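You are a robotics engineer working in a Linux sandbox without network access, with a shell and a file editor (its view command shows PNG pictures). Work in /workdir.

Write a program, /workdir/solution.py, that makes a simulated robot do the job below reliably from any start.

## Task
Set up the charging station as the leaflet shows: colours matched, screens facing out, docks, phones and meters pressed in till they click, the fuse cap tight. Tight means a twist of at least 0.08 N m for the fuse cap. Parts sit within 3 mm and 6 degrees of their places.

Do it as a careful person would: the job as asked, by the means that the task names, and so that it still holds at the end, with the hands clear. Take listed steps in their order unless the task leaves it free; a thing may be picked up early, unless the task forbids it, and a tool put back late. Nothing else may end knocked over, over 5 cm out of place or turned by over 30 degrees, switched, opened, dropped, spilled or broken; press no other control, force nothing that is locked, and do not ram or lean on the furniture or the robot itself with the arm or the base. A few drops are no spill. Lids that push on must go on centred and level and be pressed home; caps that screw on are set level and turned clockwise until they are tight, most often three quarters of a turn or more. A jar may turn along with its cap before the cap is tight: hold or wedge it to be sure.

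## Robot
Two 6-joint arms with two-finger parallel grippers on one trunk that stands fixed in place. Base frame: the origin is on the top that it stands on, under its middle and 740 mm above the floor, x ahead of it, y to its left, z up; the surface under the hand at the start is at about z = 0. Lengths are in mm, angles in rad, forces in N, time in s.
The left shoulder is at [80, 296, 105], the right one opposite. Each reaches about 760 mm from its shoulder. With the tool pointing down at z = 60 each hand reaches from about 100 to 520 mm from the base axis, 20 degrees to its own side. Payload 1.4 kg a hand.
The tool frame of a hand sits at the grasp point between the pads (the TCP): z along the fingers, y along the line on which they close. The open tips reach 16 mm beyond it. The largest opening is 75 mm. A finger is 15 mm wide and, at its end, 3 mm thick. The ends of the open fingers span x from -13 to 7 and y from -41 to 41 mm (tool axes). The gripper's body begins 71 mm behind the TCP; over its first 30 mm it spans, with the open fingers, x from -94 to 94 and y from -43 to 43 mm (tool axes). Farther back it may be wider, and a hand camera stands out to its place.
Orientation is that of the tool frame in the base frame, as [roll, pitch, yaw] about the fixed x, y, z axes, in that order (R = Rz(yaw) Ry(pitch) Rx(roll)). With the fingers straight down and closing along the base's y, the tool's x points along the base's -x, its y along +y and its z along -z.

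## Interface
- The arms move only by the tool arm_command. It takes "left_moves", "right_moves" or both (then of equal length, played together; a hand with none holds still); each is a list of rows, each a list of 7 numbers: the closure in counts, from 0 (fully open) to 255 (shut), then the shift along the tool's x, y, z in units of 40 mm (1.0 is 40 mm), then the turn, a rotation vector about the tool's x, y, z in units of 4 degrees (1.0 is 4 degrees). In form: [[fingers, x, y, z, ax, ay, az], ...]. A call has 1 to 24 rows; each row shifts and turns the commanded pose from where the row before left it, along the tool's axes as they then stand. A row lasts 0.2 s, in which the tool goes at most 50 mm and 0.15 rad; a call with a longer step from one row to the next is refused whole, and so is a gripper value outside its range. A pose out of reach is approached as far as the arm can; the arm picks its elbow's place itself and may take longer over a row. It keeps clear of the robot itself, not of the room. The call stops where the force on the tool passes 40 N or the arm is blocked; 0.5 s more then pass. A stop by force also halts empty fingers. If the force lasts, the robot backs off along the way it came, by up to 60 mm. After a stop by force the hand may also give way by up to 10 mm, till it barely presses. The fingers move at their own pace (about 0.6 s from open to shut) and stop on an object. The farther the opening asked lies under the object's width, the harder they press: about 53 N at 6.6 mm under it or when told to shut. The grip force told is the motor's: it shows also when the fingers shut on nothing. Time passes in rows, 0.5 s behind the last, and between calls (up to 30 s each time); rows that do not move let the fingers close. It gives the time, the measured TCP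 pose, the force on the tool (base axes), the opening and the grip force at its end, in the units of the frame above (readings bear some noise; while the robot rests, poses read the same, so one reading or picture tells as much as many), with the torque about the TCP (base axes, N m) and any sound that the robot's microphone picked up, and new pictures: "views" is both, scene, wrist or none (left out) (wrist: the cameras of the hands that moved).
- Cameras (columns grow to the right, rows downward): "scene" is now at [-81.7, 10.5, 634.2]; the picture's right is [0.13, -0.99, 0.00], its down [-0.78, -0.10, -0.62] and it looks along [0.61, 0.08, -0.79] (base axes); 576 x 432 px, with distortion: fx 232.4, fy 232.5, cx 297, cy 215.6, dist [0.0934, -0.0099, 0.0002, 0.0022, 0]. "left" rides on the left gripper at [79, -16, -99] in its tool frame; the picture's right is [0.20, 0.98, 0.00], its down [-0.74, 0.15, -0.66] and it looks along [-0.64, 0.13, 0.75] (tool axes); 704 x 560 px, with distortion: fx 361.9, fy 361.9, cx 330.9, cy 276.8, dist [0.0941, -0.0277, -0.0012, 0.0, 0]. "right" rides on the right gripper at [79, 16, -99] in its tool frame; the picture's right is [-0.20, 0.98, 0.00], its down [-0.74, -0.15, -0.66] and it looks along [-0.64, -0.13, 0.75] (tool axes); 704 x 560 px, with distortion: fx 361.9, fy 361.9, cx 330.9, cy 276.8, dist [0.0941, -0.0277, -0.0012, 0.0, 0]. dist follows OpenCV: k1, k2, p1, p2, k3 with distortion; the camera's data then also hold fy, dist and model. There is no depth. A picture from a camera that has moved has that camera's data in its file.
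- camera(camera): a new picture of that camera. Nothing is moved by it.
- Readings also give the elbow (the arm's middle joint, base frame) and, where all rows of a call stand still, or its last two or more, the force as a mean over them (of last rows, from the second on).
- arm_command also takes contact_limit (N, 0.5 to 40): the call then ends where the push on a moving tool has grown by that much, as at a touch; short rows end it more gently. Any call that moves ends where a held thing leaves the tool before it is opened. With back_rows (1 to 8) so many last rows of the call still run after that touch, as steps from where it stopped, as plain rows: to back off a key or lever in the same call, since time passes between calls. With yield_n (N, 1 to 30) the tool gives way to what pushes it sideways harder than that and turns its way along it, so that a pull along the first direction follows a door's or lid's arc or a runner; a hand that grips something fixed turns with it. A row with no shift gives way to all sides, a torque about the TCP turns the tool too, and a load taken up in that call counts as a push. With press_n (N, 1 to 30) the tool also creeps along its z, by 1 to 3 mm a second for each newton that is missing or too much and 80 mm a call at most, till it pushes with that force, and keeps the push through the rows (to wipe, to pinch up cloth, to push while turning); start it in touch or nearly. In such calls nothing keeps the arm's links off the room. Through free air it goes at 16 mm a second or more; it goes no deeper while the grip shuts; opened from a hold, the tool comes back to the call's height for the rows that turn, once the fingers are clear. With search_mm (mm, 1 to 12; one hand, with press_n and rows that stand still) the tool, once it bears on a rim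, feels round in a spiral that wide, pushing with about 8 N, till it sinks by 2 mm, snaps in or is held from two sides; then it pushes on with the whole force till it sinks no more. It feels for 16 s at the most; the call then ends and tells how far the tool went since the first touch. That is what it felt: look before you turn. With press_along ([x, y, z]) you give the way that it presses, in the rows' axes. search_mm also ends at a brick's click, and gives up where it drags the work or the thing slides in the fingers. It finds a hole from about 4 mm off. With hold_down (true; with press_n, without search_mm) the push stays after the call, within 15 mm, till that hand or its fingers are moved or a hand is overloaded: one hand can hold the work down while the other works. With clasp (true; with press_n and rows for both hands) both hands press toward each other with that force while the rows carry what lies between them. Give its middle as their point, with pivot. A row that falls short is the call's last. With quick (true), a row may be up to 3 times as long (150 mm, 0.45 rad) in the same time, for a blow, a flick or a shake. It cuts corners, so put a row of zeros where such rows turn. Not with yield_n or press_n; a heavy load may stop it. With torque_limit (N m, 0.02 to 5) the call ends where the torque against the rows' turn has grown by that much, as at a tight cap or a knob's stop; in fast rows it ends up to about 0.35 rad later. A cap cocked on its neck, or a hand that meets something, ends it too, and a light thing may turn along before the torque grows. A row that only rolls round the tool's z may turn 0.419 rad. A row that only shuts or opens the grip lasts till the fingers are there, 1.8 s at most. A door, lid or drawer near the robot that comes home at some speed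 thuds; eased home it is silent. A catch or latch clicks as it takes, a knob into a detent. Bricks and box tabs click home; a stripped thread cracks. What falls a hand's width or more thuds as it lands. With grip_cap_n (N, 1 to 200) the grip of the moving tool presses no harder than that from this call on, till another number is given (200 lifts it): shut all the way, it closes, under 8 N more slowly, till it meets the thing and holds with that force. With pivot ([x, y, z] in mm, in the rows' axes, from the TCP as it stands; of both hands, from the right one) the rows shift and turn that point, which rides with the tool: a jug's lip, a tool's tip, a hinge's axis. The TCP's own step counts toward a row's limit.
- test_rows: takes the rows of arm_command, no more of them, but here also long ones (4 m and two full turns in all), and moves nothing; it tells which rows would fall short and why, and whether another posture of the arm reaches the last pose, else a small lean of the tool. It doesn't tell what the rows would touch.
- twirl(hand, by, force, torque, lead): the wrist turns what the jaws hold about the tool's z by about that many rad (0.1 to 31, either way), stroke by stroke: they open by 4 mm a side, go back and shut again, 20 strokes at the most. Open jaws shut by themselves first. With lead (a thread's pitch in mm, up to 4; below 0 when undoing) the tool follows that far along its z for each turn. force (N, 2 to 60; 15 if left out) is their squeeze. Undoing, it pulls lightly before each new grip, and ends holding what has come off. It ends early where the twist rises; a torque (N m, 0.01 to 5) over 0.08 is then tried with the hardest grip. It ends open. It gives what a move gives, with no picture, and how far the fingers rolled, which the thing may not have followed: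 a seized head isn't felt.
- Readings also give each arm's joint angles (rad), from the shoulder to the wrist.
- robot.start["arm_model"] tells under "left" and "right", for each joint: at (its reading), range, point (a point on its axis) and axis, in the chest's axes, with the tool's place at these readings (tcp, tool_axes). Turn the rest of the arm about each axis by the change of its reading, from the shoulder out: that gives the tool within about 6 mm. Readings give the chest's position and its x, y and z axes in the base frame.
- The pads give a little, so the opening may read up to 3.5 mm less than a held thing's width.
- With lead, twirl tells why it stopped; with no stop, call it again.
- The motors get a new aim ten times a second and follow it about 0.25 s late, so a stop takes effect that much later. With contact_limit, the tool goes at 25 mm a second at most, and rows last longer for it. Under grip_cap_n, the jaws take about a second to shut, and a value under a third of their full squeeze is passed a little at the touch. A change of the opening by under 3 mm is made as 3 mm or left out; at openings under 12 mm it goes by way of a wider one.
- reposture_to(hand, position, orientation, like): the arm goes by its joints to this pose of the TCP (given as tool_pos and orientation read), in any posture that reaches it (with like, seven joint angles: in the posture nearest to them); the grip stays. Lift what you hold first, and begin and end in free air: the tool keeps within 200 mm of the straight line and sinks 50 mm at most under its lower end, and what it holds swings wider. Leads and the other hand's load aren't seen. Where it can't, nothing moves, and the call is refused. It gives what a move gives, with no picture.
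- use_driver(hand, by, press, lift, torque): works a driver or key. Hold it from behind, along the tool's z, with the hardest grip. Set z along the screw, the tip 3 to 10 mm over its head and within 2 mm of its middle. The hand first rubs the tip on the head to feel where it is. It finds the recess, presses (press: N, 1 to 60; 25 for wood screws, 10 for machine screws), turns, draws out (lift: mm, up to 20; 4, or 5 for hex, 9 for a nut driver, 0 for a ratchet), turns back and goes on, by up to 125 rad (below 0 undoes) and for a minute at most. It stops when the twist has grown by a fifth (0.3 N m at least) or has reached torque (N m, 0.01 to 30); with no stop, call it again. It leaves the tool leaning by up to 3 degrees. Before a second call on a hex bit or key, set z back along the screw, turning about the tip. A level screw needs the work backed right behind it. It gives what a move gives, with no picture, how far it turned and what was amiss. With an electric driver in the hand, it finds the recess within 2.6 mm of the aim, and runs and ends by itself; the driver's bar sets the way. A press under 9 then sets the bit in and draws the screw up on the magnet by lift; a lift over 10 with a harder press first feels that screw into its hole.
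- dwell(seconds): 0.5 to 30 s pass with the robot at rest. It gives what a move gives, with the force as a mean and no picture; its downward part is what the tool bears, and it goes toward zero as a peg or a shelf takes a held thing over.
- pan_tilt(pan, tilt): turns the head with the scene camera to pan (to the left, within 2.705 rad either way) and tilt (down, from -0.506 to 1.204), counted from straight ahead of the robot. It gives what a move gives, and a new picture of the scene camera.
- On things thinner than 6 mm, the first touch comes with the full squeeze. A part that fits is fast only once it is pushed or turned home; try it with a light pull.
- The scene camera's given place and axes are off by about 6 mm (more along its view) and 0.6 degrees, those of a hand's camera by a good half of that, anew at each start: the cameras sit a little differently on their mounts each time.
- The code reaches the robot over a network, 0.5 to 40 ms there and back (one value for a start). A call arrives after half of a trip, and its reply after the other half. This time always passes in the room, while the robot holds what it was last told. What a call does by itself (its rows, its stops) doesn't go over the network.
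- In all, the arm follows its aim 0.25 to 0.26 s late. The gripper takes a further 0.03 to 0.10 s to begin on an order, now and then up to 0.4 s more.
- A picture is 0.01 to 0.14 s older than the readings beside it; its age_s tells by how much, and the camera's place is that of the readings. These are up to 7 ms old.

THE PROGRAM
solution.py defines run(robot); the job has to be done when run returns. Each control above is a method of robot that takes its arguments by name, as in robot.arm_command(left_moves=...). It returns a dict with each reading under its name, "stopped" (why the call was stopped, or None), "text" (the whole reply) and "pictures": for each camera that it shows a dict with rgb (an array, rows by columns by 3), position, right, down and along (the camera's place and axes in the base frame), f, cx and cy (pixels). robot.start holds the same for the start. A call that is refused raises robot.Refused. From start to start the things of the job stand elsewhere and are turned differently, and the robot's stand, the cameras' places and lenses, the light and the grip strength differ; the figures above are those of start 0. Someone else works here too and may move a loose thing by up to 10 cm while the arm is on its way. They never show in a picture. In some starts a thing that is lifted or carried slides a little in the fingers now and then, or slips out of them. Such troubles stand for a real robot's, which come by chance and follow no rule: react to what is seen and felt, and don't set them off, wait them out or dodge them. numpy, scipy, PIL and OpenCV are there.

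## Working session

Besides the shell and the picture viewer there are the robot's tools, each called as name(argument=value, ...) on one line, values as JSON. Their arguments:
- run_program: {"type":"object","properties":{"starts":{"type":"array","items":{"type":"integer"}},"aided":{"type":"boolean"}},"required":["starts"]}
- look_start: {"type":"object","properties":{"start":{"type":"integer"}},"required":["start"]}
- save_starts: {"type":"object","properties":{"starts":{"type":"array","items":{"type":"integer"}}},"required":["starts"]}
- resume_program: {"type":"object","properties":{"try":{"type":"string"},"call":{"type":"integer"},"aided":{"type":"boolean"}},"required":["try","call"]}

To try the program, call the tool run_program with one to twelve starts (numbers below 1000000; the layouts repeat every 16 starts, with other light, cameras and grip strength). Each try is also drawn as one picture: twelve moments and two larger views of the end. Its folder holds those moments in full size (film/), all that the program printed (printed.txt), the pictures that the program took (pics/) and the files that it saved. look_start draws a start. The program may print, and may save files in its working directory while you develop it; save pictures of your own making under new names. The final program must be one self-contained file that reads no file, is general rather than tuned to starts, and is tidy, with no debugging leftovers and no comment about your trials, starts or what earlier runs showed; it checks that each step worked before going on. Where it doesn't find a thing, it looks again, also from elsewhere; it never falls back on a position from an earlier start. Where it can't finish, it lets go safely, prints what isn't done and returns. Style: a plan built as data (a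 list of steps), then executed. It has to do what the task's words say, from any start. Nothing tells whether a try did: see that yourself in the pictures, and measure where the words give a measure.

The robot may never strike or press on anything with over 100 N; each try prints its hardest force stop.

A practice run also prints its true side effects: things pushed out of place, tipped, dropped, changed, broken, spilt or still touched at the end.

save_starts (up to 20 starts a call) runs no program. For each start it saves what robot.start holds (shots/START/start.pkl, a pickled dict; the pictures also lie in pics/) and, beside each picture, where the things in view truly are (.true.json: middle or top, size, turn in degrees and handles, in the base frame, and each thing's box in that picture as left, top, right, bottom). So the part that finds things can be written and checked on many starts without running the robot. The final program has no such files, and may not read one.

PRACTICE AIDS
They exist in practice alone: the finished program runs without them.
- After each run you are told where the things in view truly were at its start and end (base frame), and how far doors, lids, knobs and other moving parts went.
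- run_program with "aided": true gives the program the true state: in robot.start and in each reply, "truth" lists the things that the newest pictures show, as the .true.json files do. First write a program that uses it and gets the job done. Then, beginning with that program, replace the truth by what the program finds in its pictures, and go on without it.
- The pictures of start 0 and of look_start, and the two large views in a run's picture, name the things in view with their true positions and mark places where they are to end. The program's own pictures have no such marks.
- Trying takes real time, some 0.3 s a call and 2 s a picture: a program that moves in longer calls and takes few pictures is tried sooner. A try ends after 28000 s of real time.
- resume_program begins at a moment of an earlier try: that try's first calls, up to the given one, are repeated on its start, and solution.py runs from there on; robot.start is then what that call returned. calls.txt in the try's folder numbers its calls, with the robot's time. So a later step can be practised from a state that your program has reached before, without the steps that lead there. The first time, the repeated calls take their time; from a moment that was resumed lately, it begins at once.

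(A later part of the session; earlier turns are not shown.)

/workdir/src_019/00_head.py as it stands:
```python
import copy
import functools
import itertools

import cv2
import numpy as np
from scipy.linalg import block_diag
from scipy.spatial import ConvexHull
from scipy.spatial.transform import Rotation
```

run_program(starts=[32,37,41], aided=true)

```text
start 32: the program ran to its end; ended at 977 s after 575 calls; force stops 0; side effects: none; picture: runs/020_start32/film.png
truly, at the start (base frame, mm): back rest middle [362.0, -293.0, 51.0], turned -93.0 degrees; back rest middle [406.0, -296.0, 51.0], turned -93.0 degrees; back rest middle [450.0, -298.0, 51.0], turned -93.0 degrees; back rest middle [493.0, -300.0, 51.0], turned -93.0 degrees; red dock middle [384.0, -199.0, 15.0], turned -26.0 degrees; red phone middle [417.0, 358.0, 70.0], turned -116.0 degrees; plug-in meter middle [265.0, 40.0, 41.0], turned -94.0 degrees; yellow dock middle [280.0, 263.0, 15.0], turned 63.0 degrees; yellow phone middle [511.0, 312.0, 70.0], turned -116.0 degrees; plug-in meter middle [261.0, -8.0, 41.0], turned -94.0 degrees; green dock middle [298.0, 149.0, 15.0], turned -87.0 degrees; green phone middle [371.0, 381.0, 70.0], turned -116.0 degrees; plug-in meter middle [258.0, -56.0, 41.0], turned -94.0 degrees; blue dock middle [200.0, 181.0, 14.0], turned 139.0 degrees; blue phone middle [464.0, 335.0, 70.0], turned -116.0 degrees; plug-in meter middle [254.0, -104.0, 41.0], turned -94.0 degrees
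truly, at the end (base frame, mm): back rest middle [460.0, 160.0, 59.0], turned -90.0 degrees; back rest middle [460.0, 82.0, 59.0], turned -90.0 degrees; back rest middle [460.0, 4.0, 59.0], turned -90.0 degrees; back rest middle [461.0, -74.0, 59.0], turned -90.0 degrees; red dock middle [440.0, 160.0, 41.0], turned -90.0 degrees; red phone middle [450.0, 160.0, 110.0], turned -90.0 degrees; plug-in meter middle [384.0, 160.0, 57.0], turned -90.0 degrees; yellow dock middle [440.0, 82.0, 41.0], turned -90.0 degrees; yellow phone middle [450.0, 82.0, 110.0], turned -90.0 degrees; plug-in meter middle [384.0, 82.0, 57.0], turned -90.0 degrees; green dock middle [440.0, 4.0, 41.0], turned -89.0 degrees; green phone middle [450.0, 4.0, 110.0], turned -90.0 degrees; plug-in meter middle [384.0, -74.0, 57.0], turned -90.0 degrees; blue dock middle [440.0, -74.0, 41.0], turned -90.0 degrees; blue phone middle [450.0, -74.0, 110.0], turned -91.0 degrees; plug-in meter middle [384.0, 4.0, 57.0], turned -90.0 degrees
done
clock 977 calls 575 cpu 70

start 37: the program ran to its end; ended at 873 s after 538 calls; force stops 0; side effects: none; picture: runs/020_start37/film.png
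truly, at the start (base frame, mm): back rest middle [419.0, -289.0, 51.0], turned -88.0 degrees; back rest middle [463.0, -288.0, 51.0], turned -88.0 degrees; back rest middle [507.0, -286.0, 51.0], turned -88.0 degrees; back rest middle [551.0, -285.0, 51.0], turned -88.0 degrees; red dock middle [157.0, 0.0, 13.0], turned 86.0 degrees; red phone middle [431.0, 301.0, 70.0], turned -92.0 degrees; plug-in meter middle [319.0, -106.0, 41.0], turned -112.0 degrees; yellow dock middle [121.0, 197.0, 13.0], turned 54.0 degrees; yellow phone middle [535.0, 299.0, 70.0], turned -92.0 degrees; plug-in meter middle [301.0, -150.0, 41.0], turned -112.0 degrees; green dock middle [312.0, 180.0, 15.0], turned -134.0 degrees; green phone middle [379.0, 303.0, 70.0], turned -92.0 degrees; plug-in meter middle [282.0, -195.0, 41.0], turned -112.0 degrees; blue dock middle [243.0, 160.0, 15.0], turned -82.0 degrees; blue phone middle [483.0, 300.0, 70.0], turned -92.0 degrees; plug-in meter middle [264.0, -239.0, 41.0], turned -112.0 degrees
truly, at the end (base frame, mm): back rest middle [460.0, 160.0, 59.0], turned -90.0 degrees; back rest middle [460.0, 82.0, 59.0], turned -90.0 degrees; back rest middle [460.0, 4.0, 59.0], turned -90.0 degrees; back rest middle [461.0, -74.0, 59.0], turned -90.0 degrees; fuse middle [440.0, -138.0, 40.0], turned -99.0 degrees; red dock middle [440.0, 160.0, 41.0], turned -90.0 degrees; red phone middle [450.0, 160.0, 110.0], turned -90.0 degrees; plug-in meter middle [384.0, 160.0, 57.0], turned -90.0 degrees; yellow dock middle [440.0, 82.0, 41.0], turned -89.0 degrees; yellow phone middle [450.0, 82.0, 110.0], turned -90.0 degrees; plug-in meter middle [384.0, 82.0, 57.0], turned -90.0 degrees; green dock middle [440.0, 4.0, 41.0], turned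 -91.0 degrees; green phone middle [450.0, 4.0, 110.0], turned -90.0 degrees; plug-in meter middle [384.0, 4.0, 57.0], turned -90.0 degrees; blue dock middle [440.0, -74.0, 41.0], turned -89.0 degrees; blue phone middle [450.0, -74.0, 110.0], turned -90.0 degrees
the fuse cap: the fingers missed the fuse cap
the fuse cap: the fuse cap was not found
tightening the fuse cap: the fuse cap is not on the holder
not done: the fuse cap, tightening the fuse cap
clock 873 calls 538 cpu 75

start 41: the program ran to its end; ended at 1158 s after 696 calls; force stops 0; side effects: none; picture: runs/020_start41/film.png
truly, at the start (base frame, mm): back rest middle [421.0, -314.0, 50.0], turned -88.0 degrees; back rest middle [468.0, -312.0, 51.0], turned -88.0 degrees; back rest middle [512.0, -310.0, 51.0], turned -88.0 degrees; back rest middle [556.0, -309.0, 51.0], turned -88.0 degrees; red dock middle [368.0, 201.0, 15.0], turned -136.0 degrees; red phone middle [377.0, 307.0, 70.0], turned -75.0 degrees; plug-in meter middle [236.0, -129.0, 41.0], turned -74.0 degrees; yellow dock middle [264.0, 167.0, 15.0], turned 27.0 degrees; yellow phone middle [477.0, 334.0, 70.0], turned -75.0 degrees; plug-in meter middle [248.0, -175.0, 41.0], turned -74.0 degrees; green dock middle [89.0, 77.0, 13.0], turned 109.0 degrees; green phone middle [326.0, 294.0, 70.0], turned -75.0 degrees; plug-in meter middle [261.0, -221.0, 41.0], turned -74.0 degrees; blue dock middle [308.0, 42.0, 15.0], turned 159.0 degrees; blue phone middle [427.0, 320.0, 70.0], turned -75.0 degrees; plug-in meter middle [274.0, -268.0, 41.0], turned -74.0 degrees
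truly, at the end (base frame, mm): back rest middle [460.0, 32.0, 59.0], turned -90.0 degrees; back rest middle [461.0, 110.0, 59.0], turned -90.0 degrees; back rest middle [460.0, -46.0, 59.0], turned -90.0 degrees; back rest middle [461.0, -124.0, 59.0], turned -90.0 degrees; red dock middle [440.0, 110.0, 41.0], turned -90.0 degrees; red phone middle [450.0, 110.0, 110.0], turned -90.0 degrees; plug-in meter middle [384.0, 110.0, 57.0], turned -89.0 degrees; yellow dock middle [440.0, 32.0, 41.0], turned -90.0 degrees; yellow phone middle [450.0, 32.0, 110.0], turned -90.0 degrees; plug-in meter middle [384.0, 32.0, 57.0], turned -89.0 degrees; green dock middle [440.0, -46.0, 41.0], turned -90.0 degrees; green phone middle [450.0, -46.0, 110.0], turned -90.0 degrees; plug-in meter middle [384.0, -124.0, 57.0], turned -89.0 degrees; blue dock middle [440.0, -124.0, 41.0], turned -90.0 degrees; blue phone middle [450.0, -124.0, 110.0], turned -89.0 degrees; plug-in meter middle [384.0, -46.0, 57.0], turned -89.0 degrees
the meter did not go into its seat; trying again
done
clock 1158 calls 696 cpu 79
```

```bash
cd /workdir && tail -3 /tmp/mem.log; ls; wc -l src/*.py; python sm.py 020 | head -90
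```

```text
06:58:27 418 0.04
06:59:27 419 0.01
07:00:27 338 0.06
__pycache__
an1.py
an2.py
an3.py
an4.py
an5.py
an6.py
ba0.pkl
ba0.py
ba1.pkl
ba1.py
ba2.pkl
ba2.py
build.py
cal1.py
cal2.pkl
cal2.py
data.py
db1.py
dev.py
devtail.py
ed.py
fing.py
kin.py
layouts.pkl
lg.sh
m1.pkl
m1.py
m2.py
mksnap.py
mont.py
parts.py
pics
plantest.py
plot.py
rp.py
rt1.py
rt2.py
rt3.py
runs
shots
sm.py
snap.py
solution.py
src
src_019
st1.py
start0
t.pkl
t.py
v
vis.py
xlib.py
    11 src/00_head.py
   146 src/10_geometry.py
   266 src/20_fit.py
    68 src/30_models.py
    99 src/35_spot.py
    89 src/40_chain.py
   233 src/45_arm.py
   104 src/50_survey.py
   189 src/55_room.py
   119 src/60_route.py
   200 src/65_bench.py
   165 src/70_worker.py
   203 src/75_job.py
   121 src/80_plan.py
  2013 total
start32 977s fu13:r20LwWh fuca32:r16Lh tifuca53:5sssss rere124:r60Lw yere149:r44Lw grre168:r32Lw blre194:r28Lw redo214:r32+l36L|l36LS14 yedo256:l32+r36L|r36LS26 grdo301:l32LwS22 bldo331:l32LwS22 grph363:l36LS10 reph382:l28LwS10 blph403:l52LwLwWS0L yeph445:l28LS10 reme467:l32LwLS10 yeme496:l32LS26 grme524:r32LwS10 blme547:r32LwS18 clriha573:!575 calls 575 cpu 70!
start37 873s fu13:r20L fuca31:r16!40 missed the fuse cap!|r16!48 missed the fuse cap!|r16!56 missed the fuse cap!|r20!103 cap was not found! tifuca103:!103 not on the holder!!103 not on the holder!!103 not on the holder!!103 not on the holder! rere103:r60LwWL yere131:r44Lw grre155:r32L blre175:r28L redo194:l32+l32L|l32LS18 yedo240:r40LS22 grdo269:l32LS22 bldo296:l32+r32L|r32LwS22 grph341:l32LwS10 reph364:l28LS10 blph383:l48LwS0 yeph403:l32LwS0 reme424:l32LwLwLwLS10 yeme464:l36LwS10 grme485:r32LwS10 blme508:r32LwS22 clriha536:!538 calls 538 cpu 75!
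start41 1158s fu13:r16L fuca30:r16LhwhWhLhwhWhLhwhWh tifuca73:5sssss rere144:r48Lw yere169:r32L grre188:r28Lw blre210:r28L redo231:l28LwhS14h yedo259:r32LwS18 grdo288:l44LwS14 bldo322:l44hLwS10 grph346:l40LwS0 reph365:l28LwS10 blph385:l56LwS14 yeph411:l32LS14 reme432:r40LwLwLwLwS10 yeme478:r32LS10 grme497:r24LwS14 blme520:r16+r32LwWLwLwLwWLwLwLwL!584 its seat; trying again!LwLwLwLwW|r16+r32LwLwLwLL|r32LwS14 clriha694:!696 calls 696 cpu 79!
```

```bash
cd /workdir && cat src/80_plan.py
```

```text
# ---------------------------------------------------------------- the job

CAP_OPENING, CAP_SQUEEZE, CAP_TWIST = 40, 30, 0.15


class Job(Handler):
    """The steps of the job."""

    def around_cap(self, tilt, headings, sink=0.0):
        """Tool poses that pinch the cap on its neck."""
        centre = apply(self.seats["cap"].T, HANDLING["cap"][0][0]) - sink * Z
        return np.array([pose(centre, tool_axes(heading, tilt)) @ pose(-PINCH) for heading in headings])

    def sweep(self):
        """The arm, tilt and headings of the best clockwise stroke round the cap."""
        headings, strokes = np.arange(150, -151, -10), []
        for arm, tilt in itertools.product(self.arms, (8, 16, 24, 32)):
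            q, margin = arm.solve(self.around_cap(tilt, headings))
            fine = (margin > 0.08) & (self.room(arm).clearance(q, CAP_OPENING, without=[self.cap, self.fuse]) > 1)
            for first, count in itertools.product(range(len(headings)), range(3, 16)):
                part = slice(first, first + count)
                if first + count <= len(headings) and fine[part].all() and abs(np.diff(q[part], axis=0)).max() < 0.45:
                    cost = tilt / 15 + abs(headings[part].mean()) / 40 + 3 * np.exp(-margin[part].min() / 0.12) - 4 * np.log(count)
                    strokes.append((cost, arm, tilt, headings[part]))
        if not strokes:
            raise Trouble("no hand can turn the cap")
        return min(strokes, key=lambda stroke: stroke[0])[1:]

    def stroke(self, arm, tilt, headings, pace):
        """Turns the cap from the first of the headings on. Gives how many degrees it went, and whether it held."""
        arm.settle()
        arm.reach(self.around_cap(tilt, headings[:1])[0], 3)
        arm.set_fingers(0, grip_cap_n=CAP_SQUEEZE)
        start, gripped = arm.tool, abs(arm.opening + 1 - HANDLING["cap"][2]) < 3
        held = gripped and arm.follow(arm.solve(self.around_cap(tilt, headings, 3.5))[0], pace, torque_limit=CAP_TWIST)
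        turned = np.degrees(-yaw_of(arm.tool @ inv(start)))
        arm.set_fingers(CAP_OPENING, grip_cap_n=200)
        if not gripped:
            raise Trouble("the fingers missed the fuse cap")
        back = [heading for heading in headings if heading > headings[0] - turned][::-1] or headings[:1]
        arm.follow(arm.solve(self.around_cap(tilt, back, -4))[0], look=True)
        self.hand_view(arm)
        return turned, bool(held)

    def tighten(self):
        """Turns the cap clockwise, stroke by stroke, until it holds against two strokes running."""
        if not at_home(self.cap):
            raise Trouble("the fuse cap is not on the holder")
        arm, tilt, headings = self.sweep()
        start = self.around_cap(tilt, headings[:1], -4)[0]
        way = self.room(arm).way_out(start, CAP_OPENING, least=-1) or [shifted(start, 40 * Z)]
        self.travel(arm, arm.solve(way[-1])[0][0], CAP_OPENING, look=True)
        self.hand_view(arm)
        arm.follow(arm.line(start), 0.3, look=True)
        self.hand_view(arm)
        total, held = 0.0, False
        while total < 6 * 360:
            before, (turned, held) = held, self.stroke(arm, tilt, headings, 0.25 if held else 0.8)
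            total += max(turned, 20)
            if before and held and turned < 20:
                return
        raise Trouble("the fuse cap did not get tight")

    def fetch(self, bay):
        """Brings a dock forward if it lies behind the station, where the back rests would bar the way to it."""
        dock = self.docks[bay]
        if dock.T is not None:
            x, y, _ = apply(inv(self.station.T), dock.T[:3, 3])
            if x > 60 and -230 < y < 200:
                self.advance([dock], self.seats["dock", bay], fewest=2)

    def recover(self):
        """Opens a hand that has lost its part or cannot put it anywhere."""
        for arm in self.arms:
            if arm.held:
                part, place, arm.held = arm.held, arm.tool @ arm.in_hand, None
                arm.set_fingers(min(arm.width + 12, WIDEST))
                self.lost(part, place)

    def lost(self, part, place):
        if part.kind not in ("dock", "cap"):
            self.missing.add(part)

    def plan(self):
        """The steps in the leaflet's order, as (what, action, arguments)."""
        def far_first(kind):
            rack = self.racks[kind]
            return sorted(BAYS, key=lambda bay: 0 if rack.T is None else -norm(self.seats[kind, bay].T[:3, 3] - rack.T[:3, 3]))

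        front_first = sorted(BAYS, key=lambda bay: self.phones[bay].seat.offset[0, 3])
        steps = [(f"aiming the {arm.side} hand", self.calibrate, (arm,)) for arm in self.arms]
        steps += [("the fuse", self.install, ([self.fuse], self.seats["fuse"])),
                  ("the fuse cap", self.install, ([self.cap], self.seats["cap"])),
                  ("tightening the fuse cap", self.tighten, ())]
        steps += [(f"fetching the {bay} dock", self.fetch, (bay,)) for bay in BAYS]
        steps += [(f"the {bay} bay's back rest", self.install, (self.rests, self.seats["rest", bay])) for bay in far_first("rest")]
        steps += [(f"the {bay} dock", self.install, ([self.docks[bay]], self.seats["dock", bay])) for bay in BAYS]
        steps += [(f"the {bay} phone", self.install, ([self.phones[bay]], self.seats["phone", bay])) for bay in front_first]
        steps += [(f"the {bay} bay's meter", self.install, (self.meters, self.seats["meter", bay])) for bay in far_first("meter")]
        return steps + [(f"clearing the {arm.side} hand", self.park, (arm,)) for arm in self.arms]

    def attempt(self, what, action, arguments):
        """Takes a step, and takes it again where something went wrong. Says whether it was done."""
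        for _ in range(4):
            try:
                action(*arguments)
                return True
            except Trouble as trouble:
                print(f"{what}: {trouble}")
                if isinstance(trouble, Missing):
                    self.missing.add(trouble.part)
                self.recover()
        return False


def run(robot):
    job = Job(robot)
    job.survey_bench()
    undone = [step[0] for step in job.plan() if not job.attempt(*step)]
    print("not done: " + ", ".join(undone) if undone else "done")
```

```bash
cd /workdir && cat src/00_head.py src/10_geometry.py src/20_fit.py
```

```text
import copy
import functools
import itertools
import re

import cv2
import numpy as np
from scipy.linalg import block_diag
from scipy.spatial import ConvexHull
from scipy.spatial.transform import Rotation

# ---------------------------------------------------------------- geometry

X, Y, Z = np.eye(3)
DOWN = np.diag([-1.0, 1.0, -1.0])


def rot(axis, angle):
    """Rotation matrix (or a stack of them) about a unit axis."""
    return Rotation.from_rotvec(np.multiply.outer(angle, np.asarray(axis, float))).as_matrix()


def pose(p=(0, 0, 0), R=None):
    T = np.eye(4)
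    T[:3, 3] = p
    if R is not None:
        T[:3, :3] = R
    return T


def flat_pose(x, y, z, yaw=0.0):
    return pose((x, y, z), rot(Z, yaw))


def inv(T):
    return pose(-T[:3, :3].T @ T[:3, 3], T[:3, :3].T)


def apply(T, P):
    return np.asarray(P, float) @ T[:3, :3].T + T[:3, 3]


def shifted(T, by):
    return pose(T[:3, 3] + by, T[:3, :3])


def step(d):
    """The pose that a shift and a rotation vector make."""
    return pose(d[:3], Rotation.from_rotvec(d[3:]).as_matrix())


def gap(A, B):
    """Shift and rotation vector from pose A to pose B, in A's axes."""
    D = inv(A) @ B
    return np.r_[D[:3, 3], Rotation.from_matrix(D[:3, :3]).as_rotvec()]


def between(A, B, share):
    return A @ step(gap(A, B) * share)


def yaw_of(T):
    return np.arctan2(T[1, 0], T[0, 0])


def lean_of(T):
    return np.arccos(np.clip(T[2, 2], -1, 1))


def wrap(a):
    return (a + np.pi) % (2 * np.pi) - np.pi


def norm(v):
    return np.linalg.norm(v, axis=-1)


def unit(v):
    v = np.asarray(v, float)
    return v / (norm(v)[..., None] + 1e-12)


def skew(v):
    return np.cross(np.eye(3), v)


def carry_over(T):
    """Turns a small motion of a frame into the motion of a pose T that rides on it."""
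    R = T[:3, :3].T
    return np.block([[R, -R @ skew(T[:3, 3])], [np.zeros((3, 3)), R]])


def spread(mm, deg):
    """Covariance of a pose from its standard deviations along and about its axes."""
    return np.diag(np.r_[np.broadcast_to(mm, 3), np.radians(np.broadcast_to(deg, 3))] ** 2)


class Solid:
    """A convex body: the hull of some points. Its tone tells how its outline shows in a picture."""

    def __init__(self, points, tone=None):
        hull = ConvexHull(np.asarray(points, float))
        self.points, self.tone = hull.points[hull.vertices], tone
        _, first, face = np.unique(hull.equations.round(4) + 0.0, axis=0, return_index=True, return_inverse=True)
        self.planes, face = hull.equations[first], face.ravel()
        ends, sides = [], []
        for i, (corners, others) in enumerate(zip(hull.simplices, hull.neighbors)):
            for k, j in enumerate(others):
                if j > i and face[i] != face[j]:
                    ends.append(hull.points[np.delete(corners, k)])
                    sides.append((face[i], face[j]))
        self.ends, self.sides = np.array(ends), np.array(sides)
        self.middle = (self.points.min(0) + self.points.max(0)) / 2
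        self.radius = norm(self.points - self.middle).max()

    def hides(self, eye, P, grow=0.0):
        """Which of the points P lie behind or in this body, seen from eye."""
        n, d = self.planes[:, :3], self.planes[:, 3] - grow
        start, rate = n @ eye + d, (P - eye) @ n.T
        t = -start / np.where(abs(rate) < 1e-9, 1e-9, rate)
        enter = np.where(rate < -1e-9, t, 0).max(1)
        leave = np.where(rate >= -1e-9, t, 1).min(1)
        return enter < np.minimum(leave, 1)

    def distance(self, P):
        return (P @ self.planes[:, :3].T + self.planes[:, 3]).max(-1)


def box(x, y, z, tone=None, bevel=0.0):
    """A block between the given bounds; a number stands for plus and minus that much."""
    bounds = [(-b, b) if np.isscalar(b) else b for b in (x, y, z)]
    corners = np.array(list(itertools.product(*bounds)), float)
    if bevel:
        inward = np.sign(corners.mean(0) - corners) * bevel
        corners = np.concatenate([corners + inward * (1 - axis) for axis in np.eye(3)])
    return Solid(corners, tone)


def rounded(a, b, r, n=3):
    """Outline of a rectangle with half sides a and b and round corners."""
    turns = [(k + i / n) * np.pi / 2 for k in range(4) for i in range(n + 1)]
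    signs = np.repeat([(1, 1), (-1, 1), (-1, -1), (1, -1)], n + 1, axis=0)
    return signs * (a - r, b - r) + r * np.c_[np.cos(turns), np.sin(turns)]


def slab(axis, middle, a, b, half, r, bevel=0.0, tone=None):
    """A plate across the given axis, with round corners and bevelled rims."""
    layers = [(bevel, half), (0, half - bevel)]
    P = [np.insert(rounded(a - cut, b - cut, r - cut), axis, sign * h, axis=1)
         for cut, h in layers for sign in (-1, 1)]
    return Solid(np.concatenate(P) + middle, tone)


def drum(radius, z, tone=None, at=(0, 0), sides=20):
    a = np.arange(sides) * 2 * np.pi / sides
    ring = at + radius * 1.005 * np.c_[np.cos(a), np.sin(a)]
    return Solid([(x, y, h) for x, y in ring for h in z], tone)
# ---------------------------------------------------------------- fitting shapes to pictures

# A tone is a mix of red, green and blue that rises from outside an edge to inside it. "any" takes any change.
TONES = {
    "red": (0.8, -0.5, -0.3), "yellow": (0.4, 0.4, -0.8), "green": (-0.3, 0.8, -0.5), "blue": (-0.1, -0.7, 0.8),
    "dark": (-0.33, -0.34, -0.33), "light": (0.5, 0.3, 0.2), "any": (0, 0, 0),
}
COLOURS = ("red", "yellow", "green", "blue")
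TONES.update({"not " + colour: tuple(-v for v in TONES[colour]) for colour in COLOURS})


class Shape:
    """Convex bodies, and marks: lines on their faces as (end, end, inward, face normal, tone, chamfer)."""

    def __init__(self, solids, marks=()):
        self.solids, self.marks = list(solids), list(marks)

    def __add__(self, other):
        return Shape(self.solids + other.solids, self.marks + other.marks)

    def moved(self, by):
        return Shape([Solid(solid.points + by, solid.tone) for solid in self.solids],
                     [(a + by, b + by, *rest) for a, b, *rest in self.marks])

    def lines(self, eye):
        """The marks that face the eye and the outlines of the bodies."""
        found = []
        for a, b, inward, normal, tone, chamfer in self.marks:
            sight = unit(eye - (a + b) / 2)
            if sight @ normal > 0.12:
                sunk = chamfer * ((normal - inward) if sight @ (normal + inward) < 0 else 0)
                found.append((a + sunk, b + sunk, inward, tone, -1))
        for i, solid in enumerate(self.solids):
            if solid.tone:
                facing = solid.planes[:, :3] @ eye + solid.planes[:, 3] > 0
                for a, b in solid.ends[facing[solid.sides[:, 0]] != facing[solid.sides[:, 1]]]:
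                    found.append((a, b, solid.middle - a, solid.tone, i))
        return found


def frame_marks(middle, u, v, tone, chamfer=0.0, corner=0.0):
    """The four sides of a rectangle with half sides u and v on a face with normal u x v."""
    middle, u, v = (np.array(w, float) for w in (middle, u, v))
    normal = unit(np.cross(u, v))
    middle = middle - chamfer * normal
    return [(middle + s * p - q, middle + s * p + q, -s * unit(p), normal, tone, chamfer)
            for p, q in ((u, v - corner * unit(v)), (v, u - corner * unit(u))) for s in (-1, 1)]


def ring_marks(radius, z, tone, on_top=False):
    """A circle about the z axis: the rim of a drum's top, or a line round its side."""
    turns = np.arange(9) * np.pi / 4
    P = 1.04 * radius * np.c_[np.cos(turns), np.sin(turns), 0 * turns]
    return [(a + z * Z, b + z * Z, *((-unit(a + b), Z) if on_top else (-Z, unit(a + b))), tone, 0) for a, b in zip(P, P[1:])]


class View:
    """A picture with its lens. T is the camera's pose and cov its doubt."""

    def __init__(self, picture, gains=None):
        self.focus = np.array([picture["f"], picture.get("fy", picture["f"])], float)
        self.centre = np.array([picture["cx"], picture["cy"]], float)
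        self.dist = np.array(picture.get("dist", np.zeros(5)), float)
        axes = np.array([picture["right"], picture["down"], picture["along"]], float).T
        self.T = self.read = pose(picture["position"], Rotation.from_matrix(axes).as_matrix())
        self.cov = np.zeros((6, 6))
        self.blinds = []
        rgb = np.asarray(picture["rgb"], np.float32)[..., :3]
        self.size = np.array(rgb.shape[1::-1])
        self.gains = self.balance(rgb) if gains is None else gains
        rgb = cv2.GaussianBlur(rgb, (0, 0), 0.6) * self.gains.astype(np.float32)
        self.image = rgb / np.float32(np.percentile(rgb[::6, ::6].mean(2), 85))

    @staticmethod
    def balance(rgb):
        """Gains that make the commonest bright colour grey, leaving out the bluish half of the picture."""
        px = cv2.blur(rgb, (5, 5))[::6, ::6].reshape(-1, 3) + 1
        px = np.log(px[px.mean(1) > np.percentile(px.mean(1), 45)])
        tint = px - px.mean(1, keepdims=True)
        warmth = tint[:, 0] - tint[:, 2]
        cast = np.median(tint[warmth >= np.median(warmth)], 0)
        for width in (0.15, 0.1, 0.06):
            weight = np.exp(-(norm(tint - cast) / width) ** 2) + 1e-9
            cast = weight @ tint / weight.sum()
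        return np.exp(-cast)

    def lens(self, Q):
        """Pixels of points given in the camera's frame."""
        depth = np.maximum(Q[..., 2], 1e-3)
        x, y = np.clip(Q[..., 0] / depth, -1.5, 1.5), np.clip(Q[..., 1] / depth, -1.5, 1.5)
        k1, k2, p1, p2, k3 = self.dist
        r2 = x * x + y * y
        far = np.minimum(r2, 2.6)
        g = 1 + far * (k1 + far * (k2 + far * k3))
        bent = np.stack([x * g + 2 * p1 * x * y + p2 * (r2 + 2 * x * x),
                         y * g + p1 * (r2 + 2 * y * y) + 2 * p2 * x * y], -1)
        return bent * self.focus + self.centre

    def project(self, P):
        return self.lens(apply(inv(self.T), P))

    def rays(self, uv):
        uv = np.atleast_2d(np.asarray(uv, float))
        Q = np.c_[(uv - self.centre) / self.focus, np.ones(len(uv))]
        for _ in range(10):
            Q[:, :2] += 0.85 * (uv - self.lens(Q)) / self.focus
        return Q @ self.T[:3, :3].T

    def on_level(self, uv, z):
        ray = self.rays(uv)
        return self.T[:3, 3] + ray * ((z - self.T[2, 3]) / np.minimum(ray[:, 2], -1e-3))[:, None]

    def holds(self, uv, rim=3):
        return ((uv > rim) & (uv < self.size - 1 - rim)).all(-1)

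    def shows(self, thing):
        """Whether the middle of a thing lies well within the picture."""
        Q = apply(inv(self.T) @ thing.T, thing.middle)
        return Q[2] > 30 and self.holds(self.lens(Q), 25)

    def sample(self, uv, image=None):
        uv = np.asarray(uv, np.float32)
        image = self.image if image is None else image
        return cv2.remap(image, uv[..., 0], uv[..., 1], cv2.INTER_LINEAR, borderMode=cv2.BORDER_REPLICATE)

    def hidden(self, P, others=()):
        """Which points the hand's own body or other things, as (shape, pose, margin), hide."""
        eye, out = self.T[:3, 3], np.zeros(len(P), bool)
        sight = unit(P - eye)
        for shape, T, grow in [*self.blinds, *others]:
            back = inv(T)
            local_eye, local = apply(back, eye), apply(back, P)
            for solid in shape.solids:
                offset = apply(T, solid.middle) - eye
                near = ~out & (norm(np.cross(sight, offset)) < solid.radius + 2 * grow)
                if near.any():
                    out[near] = solid.hides(local_eye, local[near], grow)
        return out


class Edges:
    """Points on the lines of a shape that a view should show, and how they move with the shape's pose."""

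    def __init__(self, view, shape, T, others, spacing):
        self.view, self.count = view, 0
        to_camera = inv(view.T) @ T
        eye = inv(to_camera)[:3, 3]
        lines = shape.lines(eye)
        if not lines:
            return
        a, b, inward = (np.array([line[k] for line in lines]) for k in range(3))
        pixel = norm((a + b) / 2 - eye) / view.focus[0]
        length = norm(np.cross(b - a, unit(a - eye))) / pixel
        is_mark = np.array([line[4] < 0 for line in lines])
        counts = np.clip(np.round(length / spacing), length > 1.2, 60).astype(int)
        line = np.repeat(np.arange(len(lines)), counts)
        share = np.concatenate([(np.arange(n) + 0.5) / max(n, 1) for n in counts])
        trim = np.where(is_mark, np.minimum(1.5 / (length + 1e-6), 0.3), 0)[line]
        P = a[line] + (b - a)[line] * (trim + share * (1 - 2 * trim))[:, None]
        out = unit(np.cross((b - a)[line], P - eye))
        out *= -np.sign((out * inward[line]).sum(1))[:, None] * pixel[line, None]
        Q = apply(to_camera, P)
        keep = (Q[:, 2] > 20) & view.holds(view.lens(Q))
        self.total = len(P)
        owner = np.array([item[4] for item in lines])[line]
        tone = np.array([item[3] for item in lines])[line]
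        for i, solid in enumerate(shape.solids):
            keep &= (owner == i) | ~solid.hides(eye, P + unit(eye - P) * np.where(owner < 0, 2.5, 0.3)[:, None])
            if solid.tone:
                keep &= (owner == i) | (owner < 0) | (tone != solid.tone) | ~solid.hides(eye, eye + 3 * (P + 1.5 * out - eye))
        keep[keep] = ~view.hidden(apply(T, P[keep]), others)
        self.count = int(keep.sum())
        if not self.count:
            return
        P, Q, out, self.line, self.tone = P[keep], Q[keep], out[keep], line[keep], tone[keep]
        self.P, self.uv = P, view.lens(Q)
        R = to_camera[:3, :3]
        along = unit(view.lens(Q + 0.1 * unit(b - a)[self.line] @ R.T) - self.uv)
        self.normal = along[:, ::-1] * (1, -1)
        self.normal *= np.sign(((view.lens(Q + out @ R.T) - self.uv) * self.normal).sum(1))[:, None]
        slope = np.stack([((view.lens(Q + 0.01 * R[:, k]) - self.uv) * self.normal).sum(1) for k in range(3)], 1) * 100
        self.J = np.c_[slope, np.cross(P, slope)]
        self.weight = 1 / np.sqrt(np.bincount(self.line)[self.line] * 0.25 + 1)

    def strength(self, reach):
        """How much of the expected edge there is at each whole pixel from -reach to reach outward."""
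        s = np.arange(-reach - 1, reach + 2)[None, :, None]
        line = self.uv[:, None] + s * self.normal[:, None]
        along = (self.normal[:, ::-1] * (1, -1))[:, None]
        colours = sum(self.view.sample(line + k * along) for k in (-1, 0, 1)) / 3
        change = colours[:, :-2] - colours[:, 2:]
        rise = np.einsum("nsc,nc->ns", change, np.array([TONES[t] for t in self.tone]))
        rise = np.where(self.tone[:, None] == "any", np.sqrt(change ** 2 @ (0.5, 0.25, 0.25)), np.maximum(rise, 0))
        return rise / np.sqrt(np.maximum(colours[:, 1:-1].mean(2), 0.03) + 0.1) * self.view.holds(line[:, 1:-1], 0)

    def nearest(self, reach):
        """Offset and trust of the best edge within reach of each point."""
        S = self.strength(reach + 1)
        s = np.arange(-reach, reach + 1)
        peak = (S[:, 1:-1] >= S[:, :-2]) & (S[:, 1:-1] >= S[:, 2:])
        k = (S[:, 1:-1] * peak / (1 + (s / (0.6 * reach)) ** 2)).argmax(1)
        i = np.arange(len(S))
        before, top, after = S[i, k], S[i, k + 1], S[i, k + 2]
        offset = s[k] + np.clip(0.5 * (before - after) / np.minimum(before - 2 * top + after, -1e-6), -0.6, 0.6)
        return offset, peak[i, k] * top ** 2 / (top ** 2 + 0.05 ** 2)


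class Fit:
    """The pose of a shape that suits a view best. support is the share of its edges that were found."""

    def __init__(self, view, shape, T, cov, others=(), search=True):
        self.view, self.shape, self.others = view, shape, others
        self.guess, self.prior = T, np.linalg.inv(cov + 1e-10 * np.eye(6))
        self.T, self.cov, self.info = T, cov, np.zeros((6, 6))
        self.count, self.support, self.seen = 0, 0.0, 0.0
        if search:
            self.search(cov)
            self.search(cov * 0.15)
        for reach, width in ((4, 1.5), (2, 0.7), (2, 0.45)):
            self.refine(reach, width)

    def search(self, cov):
        """Tries many poses within the doubt and closes in on those that lie on the most edges."""
        edges = Edges(self.view, self.shape, self.T, self.others, 4.0)
        if edges.count < 6:
            return
        root = np.linalg.cholesky(cov + 1e-10 * np.eye(6))
        J = (edges.J @ root).astype(np.float32)
        sway = np.percentile(norm(J), 90)
        reach = int(np.clip(3 * sway + 2, 4, 70))
        S = edges.strength(reach)
        S = (S ** 2 / (S ** 2 + 0.08 ** 2) * edges.weight[:, None] ** 0.5).astype(np.float32)
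        start = np.linalg.solve(root, gap(self.guess, self.T))
        rows = (np.arange(edges.count) * (2 * reach + 1))[None]
        chance = np.random.default_rng(0)
        tries = chance.standard_normal((1500, 6)) * chance.uniform(0.3, 1.4, (1500, 1))
        tries[0] = 0
        prior = root.T @ self.prior @ root
        for blur in np.geomspace(max(sway / 3, 0.8), 0.6, 5):
            soft = np.maximum(cv2.GaussianBlur(S, (2 * int(2.5 * blur) + 1, 1), blur) * (1 + blur / 2) ** 0.7, 0.7 * S)
            soft[:, [0, -1]] = 0
            at = np.clip(np.rint(tries.astype(np.float32) @ J.T) + reach, 0, 2 * reach).astype(int)
            far = ((tries + start) @ prior * (tries + start)).sum(1)
            score = soft.ravel()[rows + at].mean(1) - 0.002 * far
            best = tries[np.argsort(-score)[:20]]
            shape = np.linalg.cholesky(np.linalg.inv(J.T @ J / (edges.count * (0.5 * blur) ** 2) + 4 * np.eye(6)))
            tries = np.r_[best, best[chance.integers(0, 20, 500)] + chance.standard_normal((500, 6)) @ shape.T]
        self.T = self.T @ step(root @ best[0])

    def refine(self, reach, width):
        edges = self.edges = Edges(self.view, self.shape, self.T, self.others, 2.5)
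        self.count = edges.count
        if edges.count < 6:
            self.support = 0.0
            return
        offset, trust = edges.nearest(reach)
        drift, d = gap(self.guess, self.T), np.zeros(6)
        for _ in range(5):
            miss = offset - edges.J @ d
            w = trust * edges.weight ** 2 / (1 + (miss / width) ** 2) ** 2 / 0.3 ** 2
            self.info = edges.J.T @ (w[:, None] * edges.J)
            self.cov = np.linalg.inv(self.info + self.prior)
            d = self.cov @ (edges.J.T @ (w * offset) - self.prior @ drift)
        self.T = self.T @ step(d)
        self.found = (abs(offset - edges.J @ d) < 1.0) & (trust > 0.3)
        self.support, self.seen = self.found.mean(), edges.count / edges.total
```

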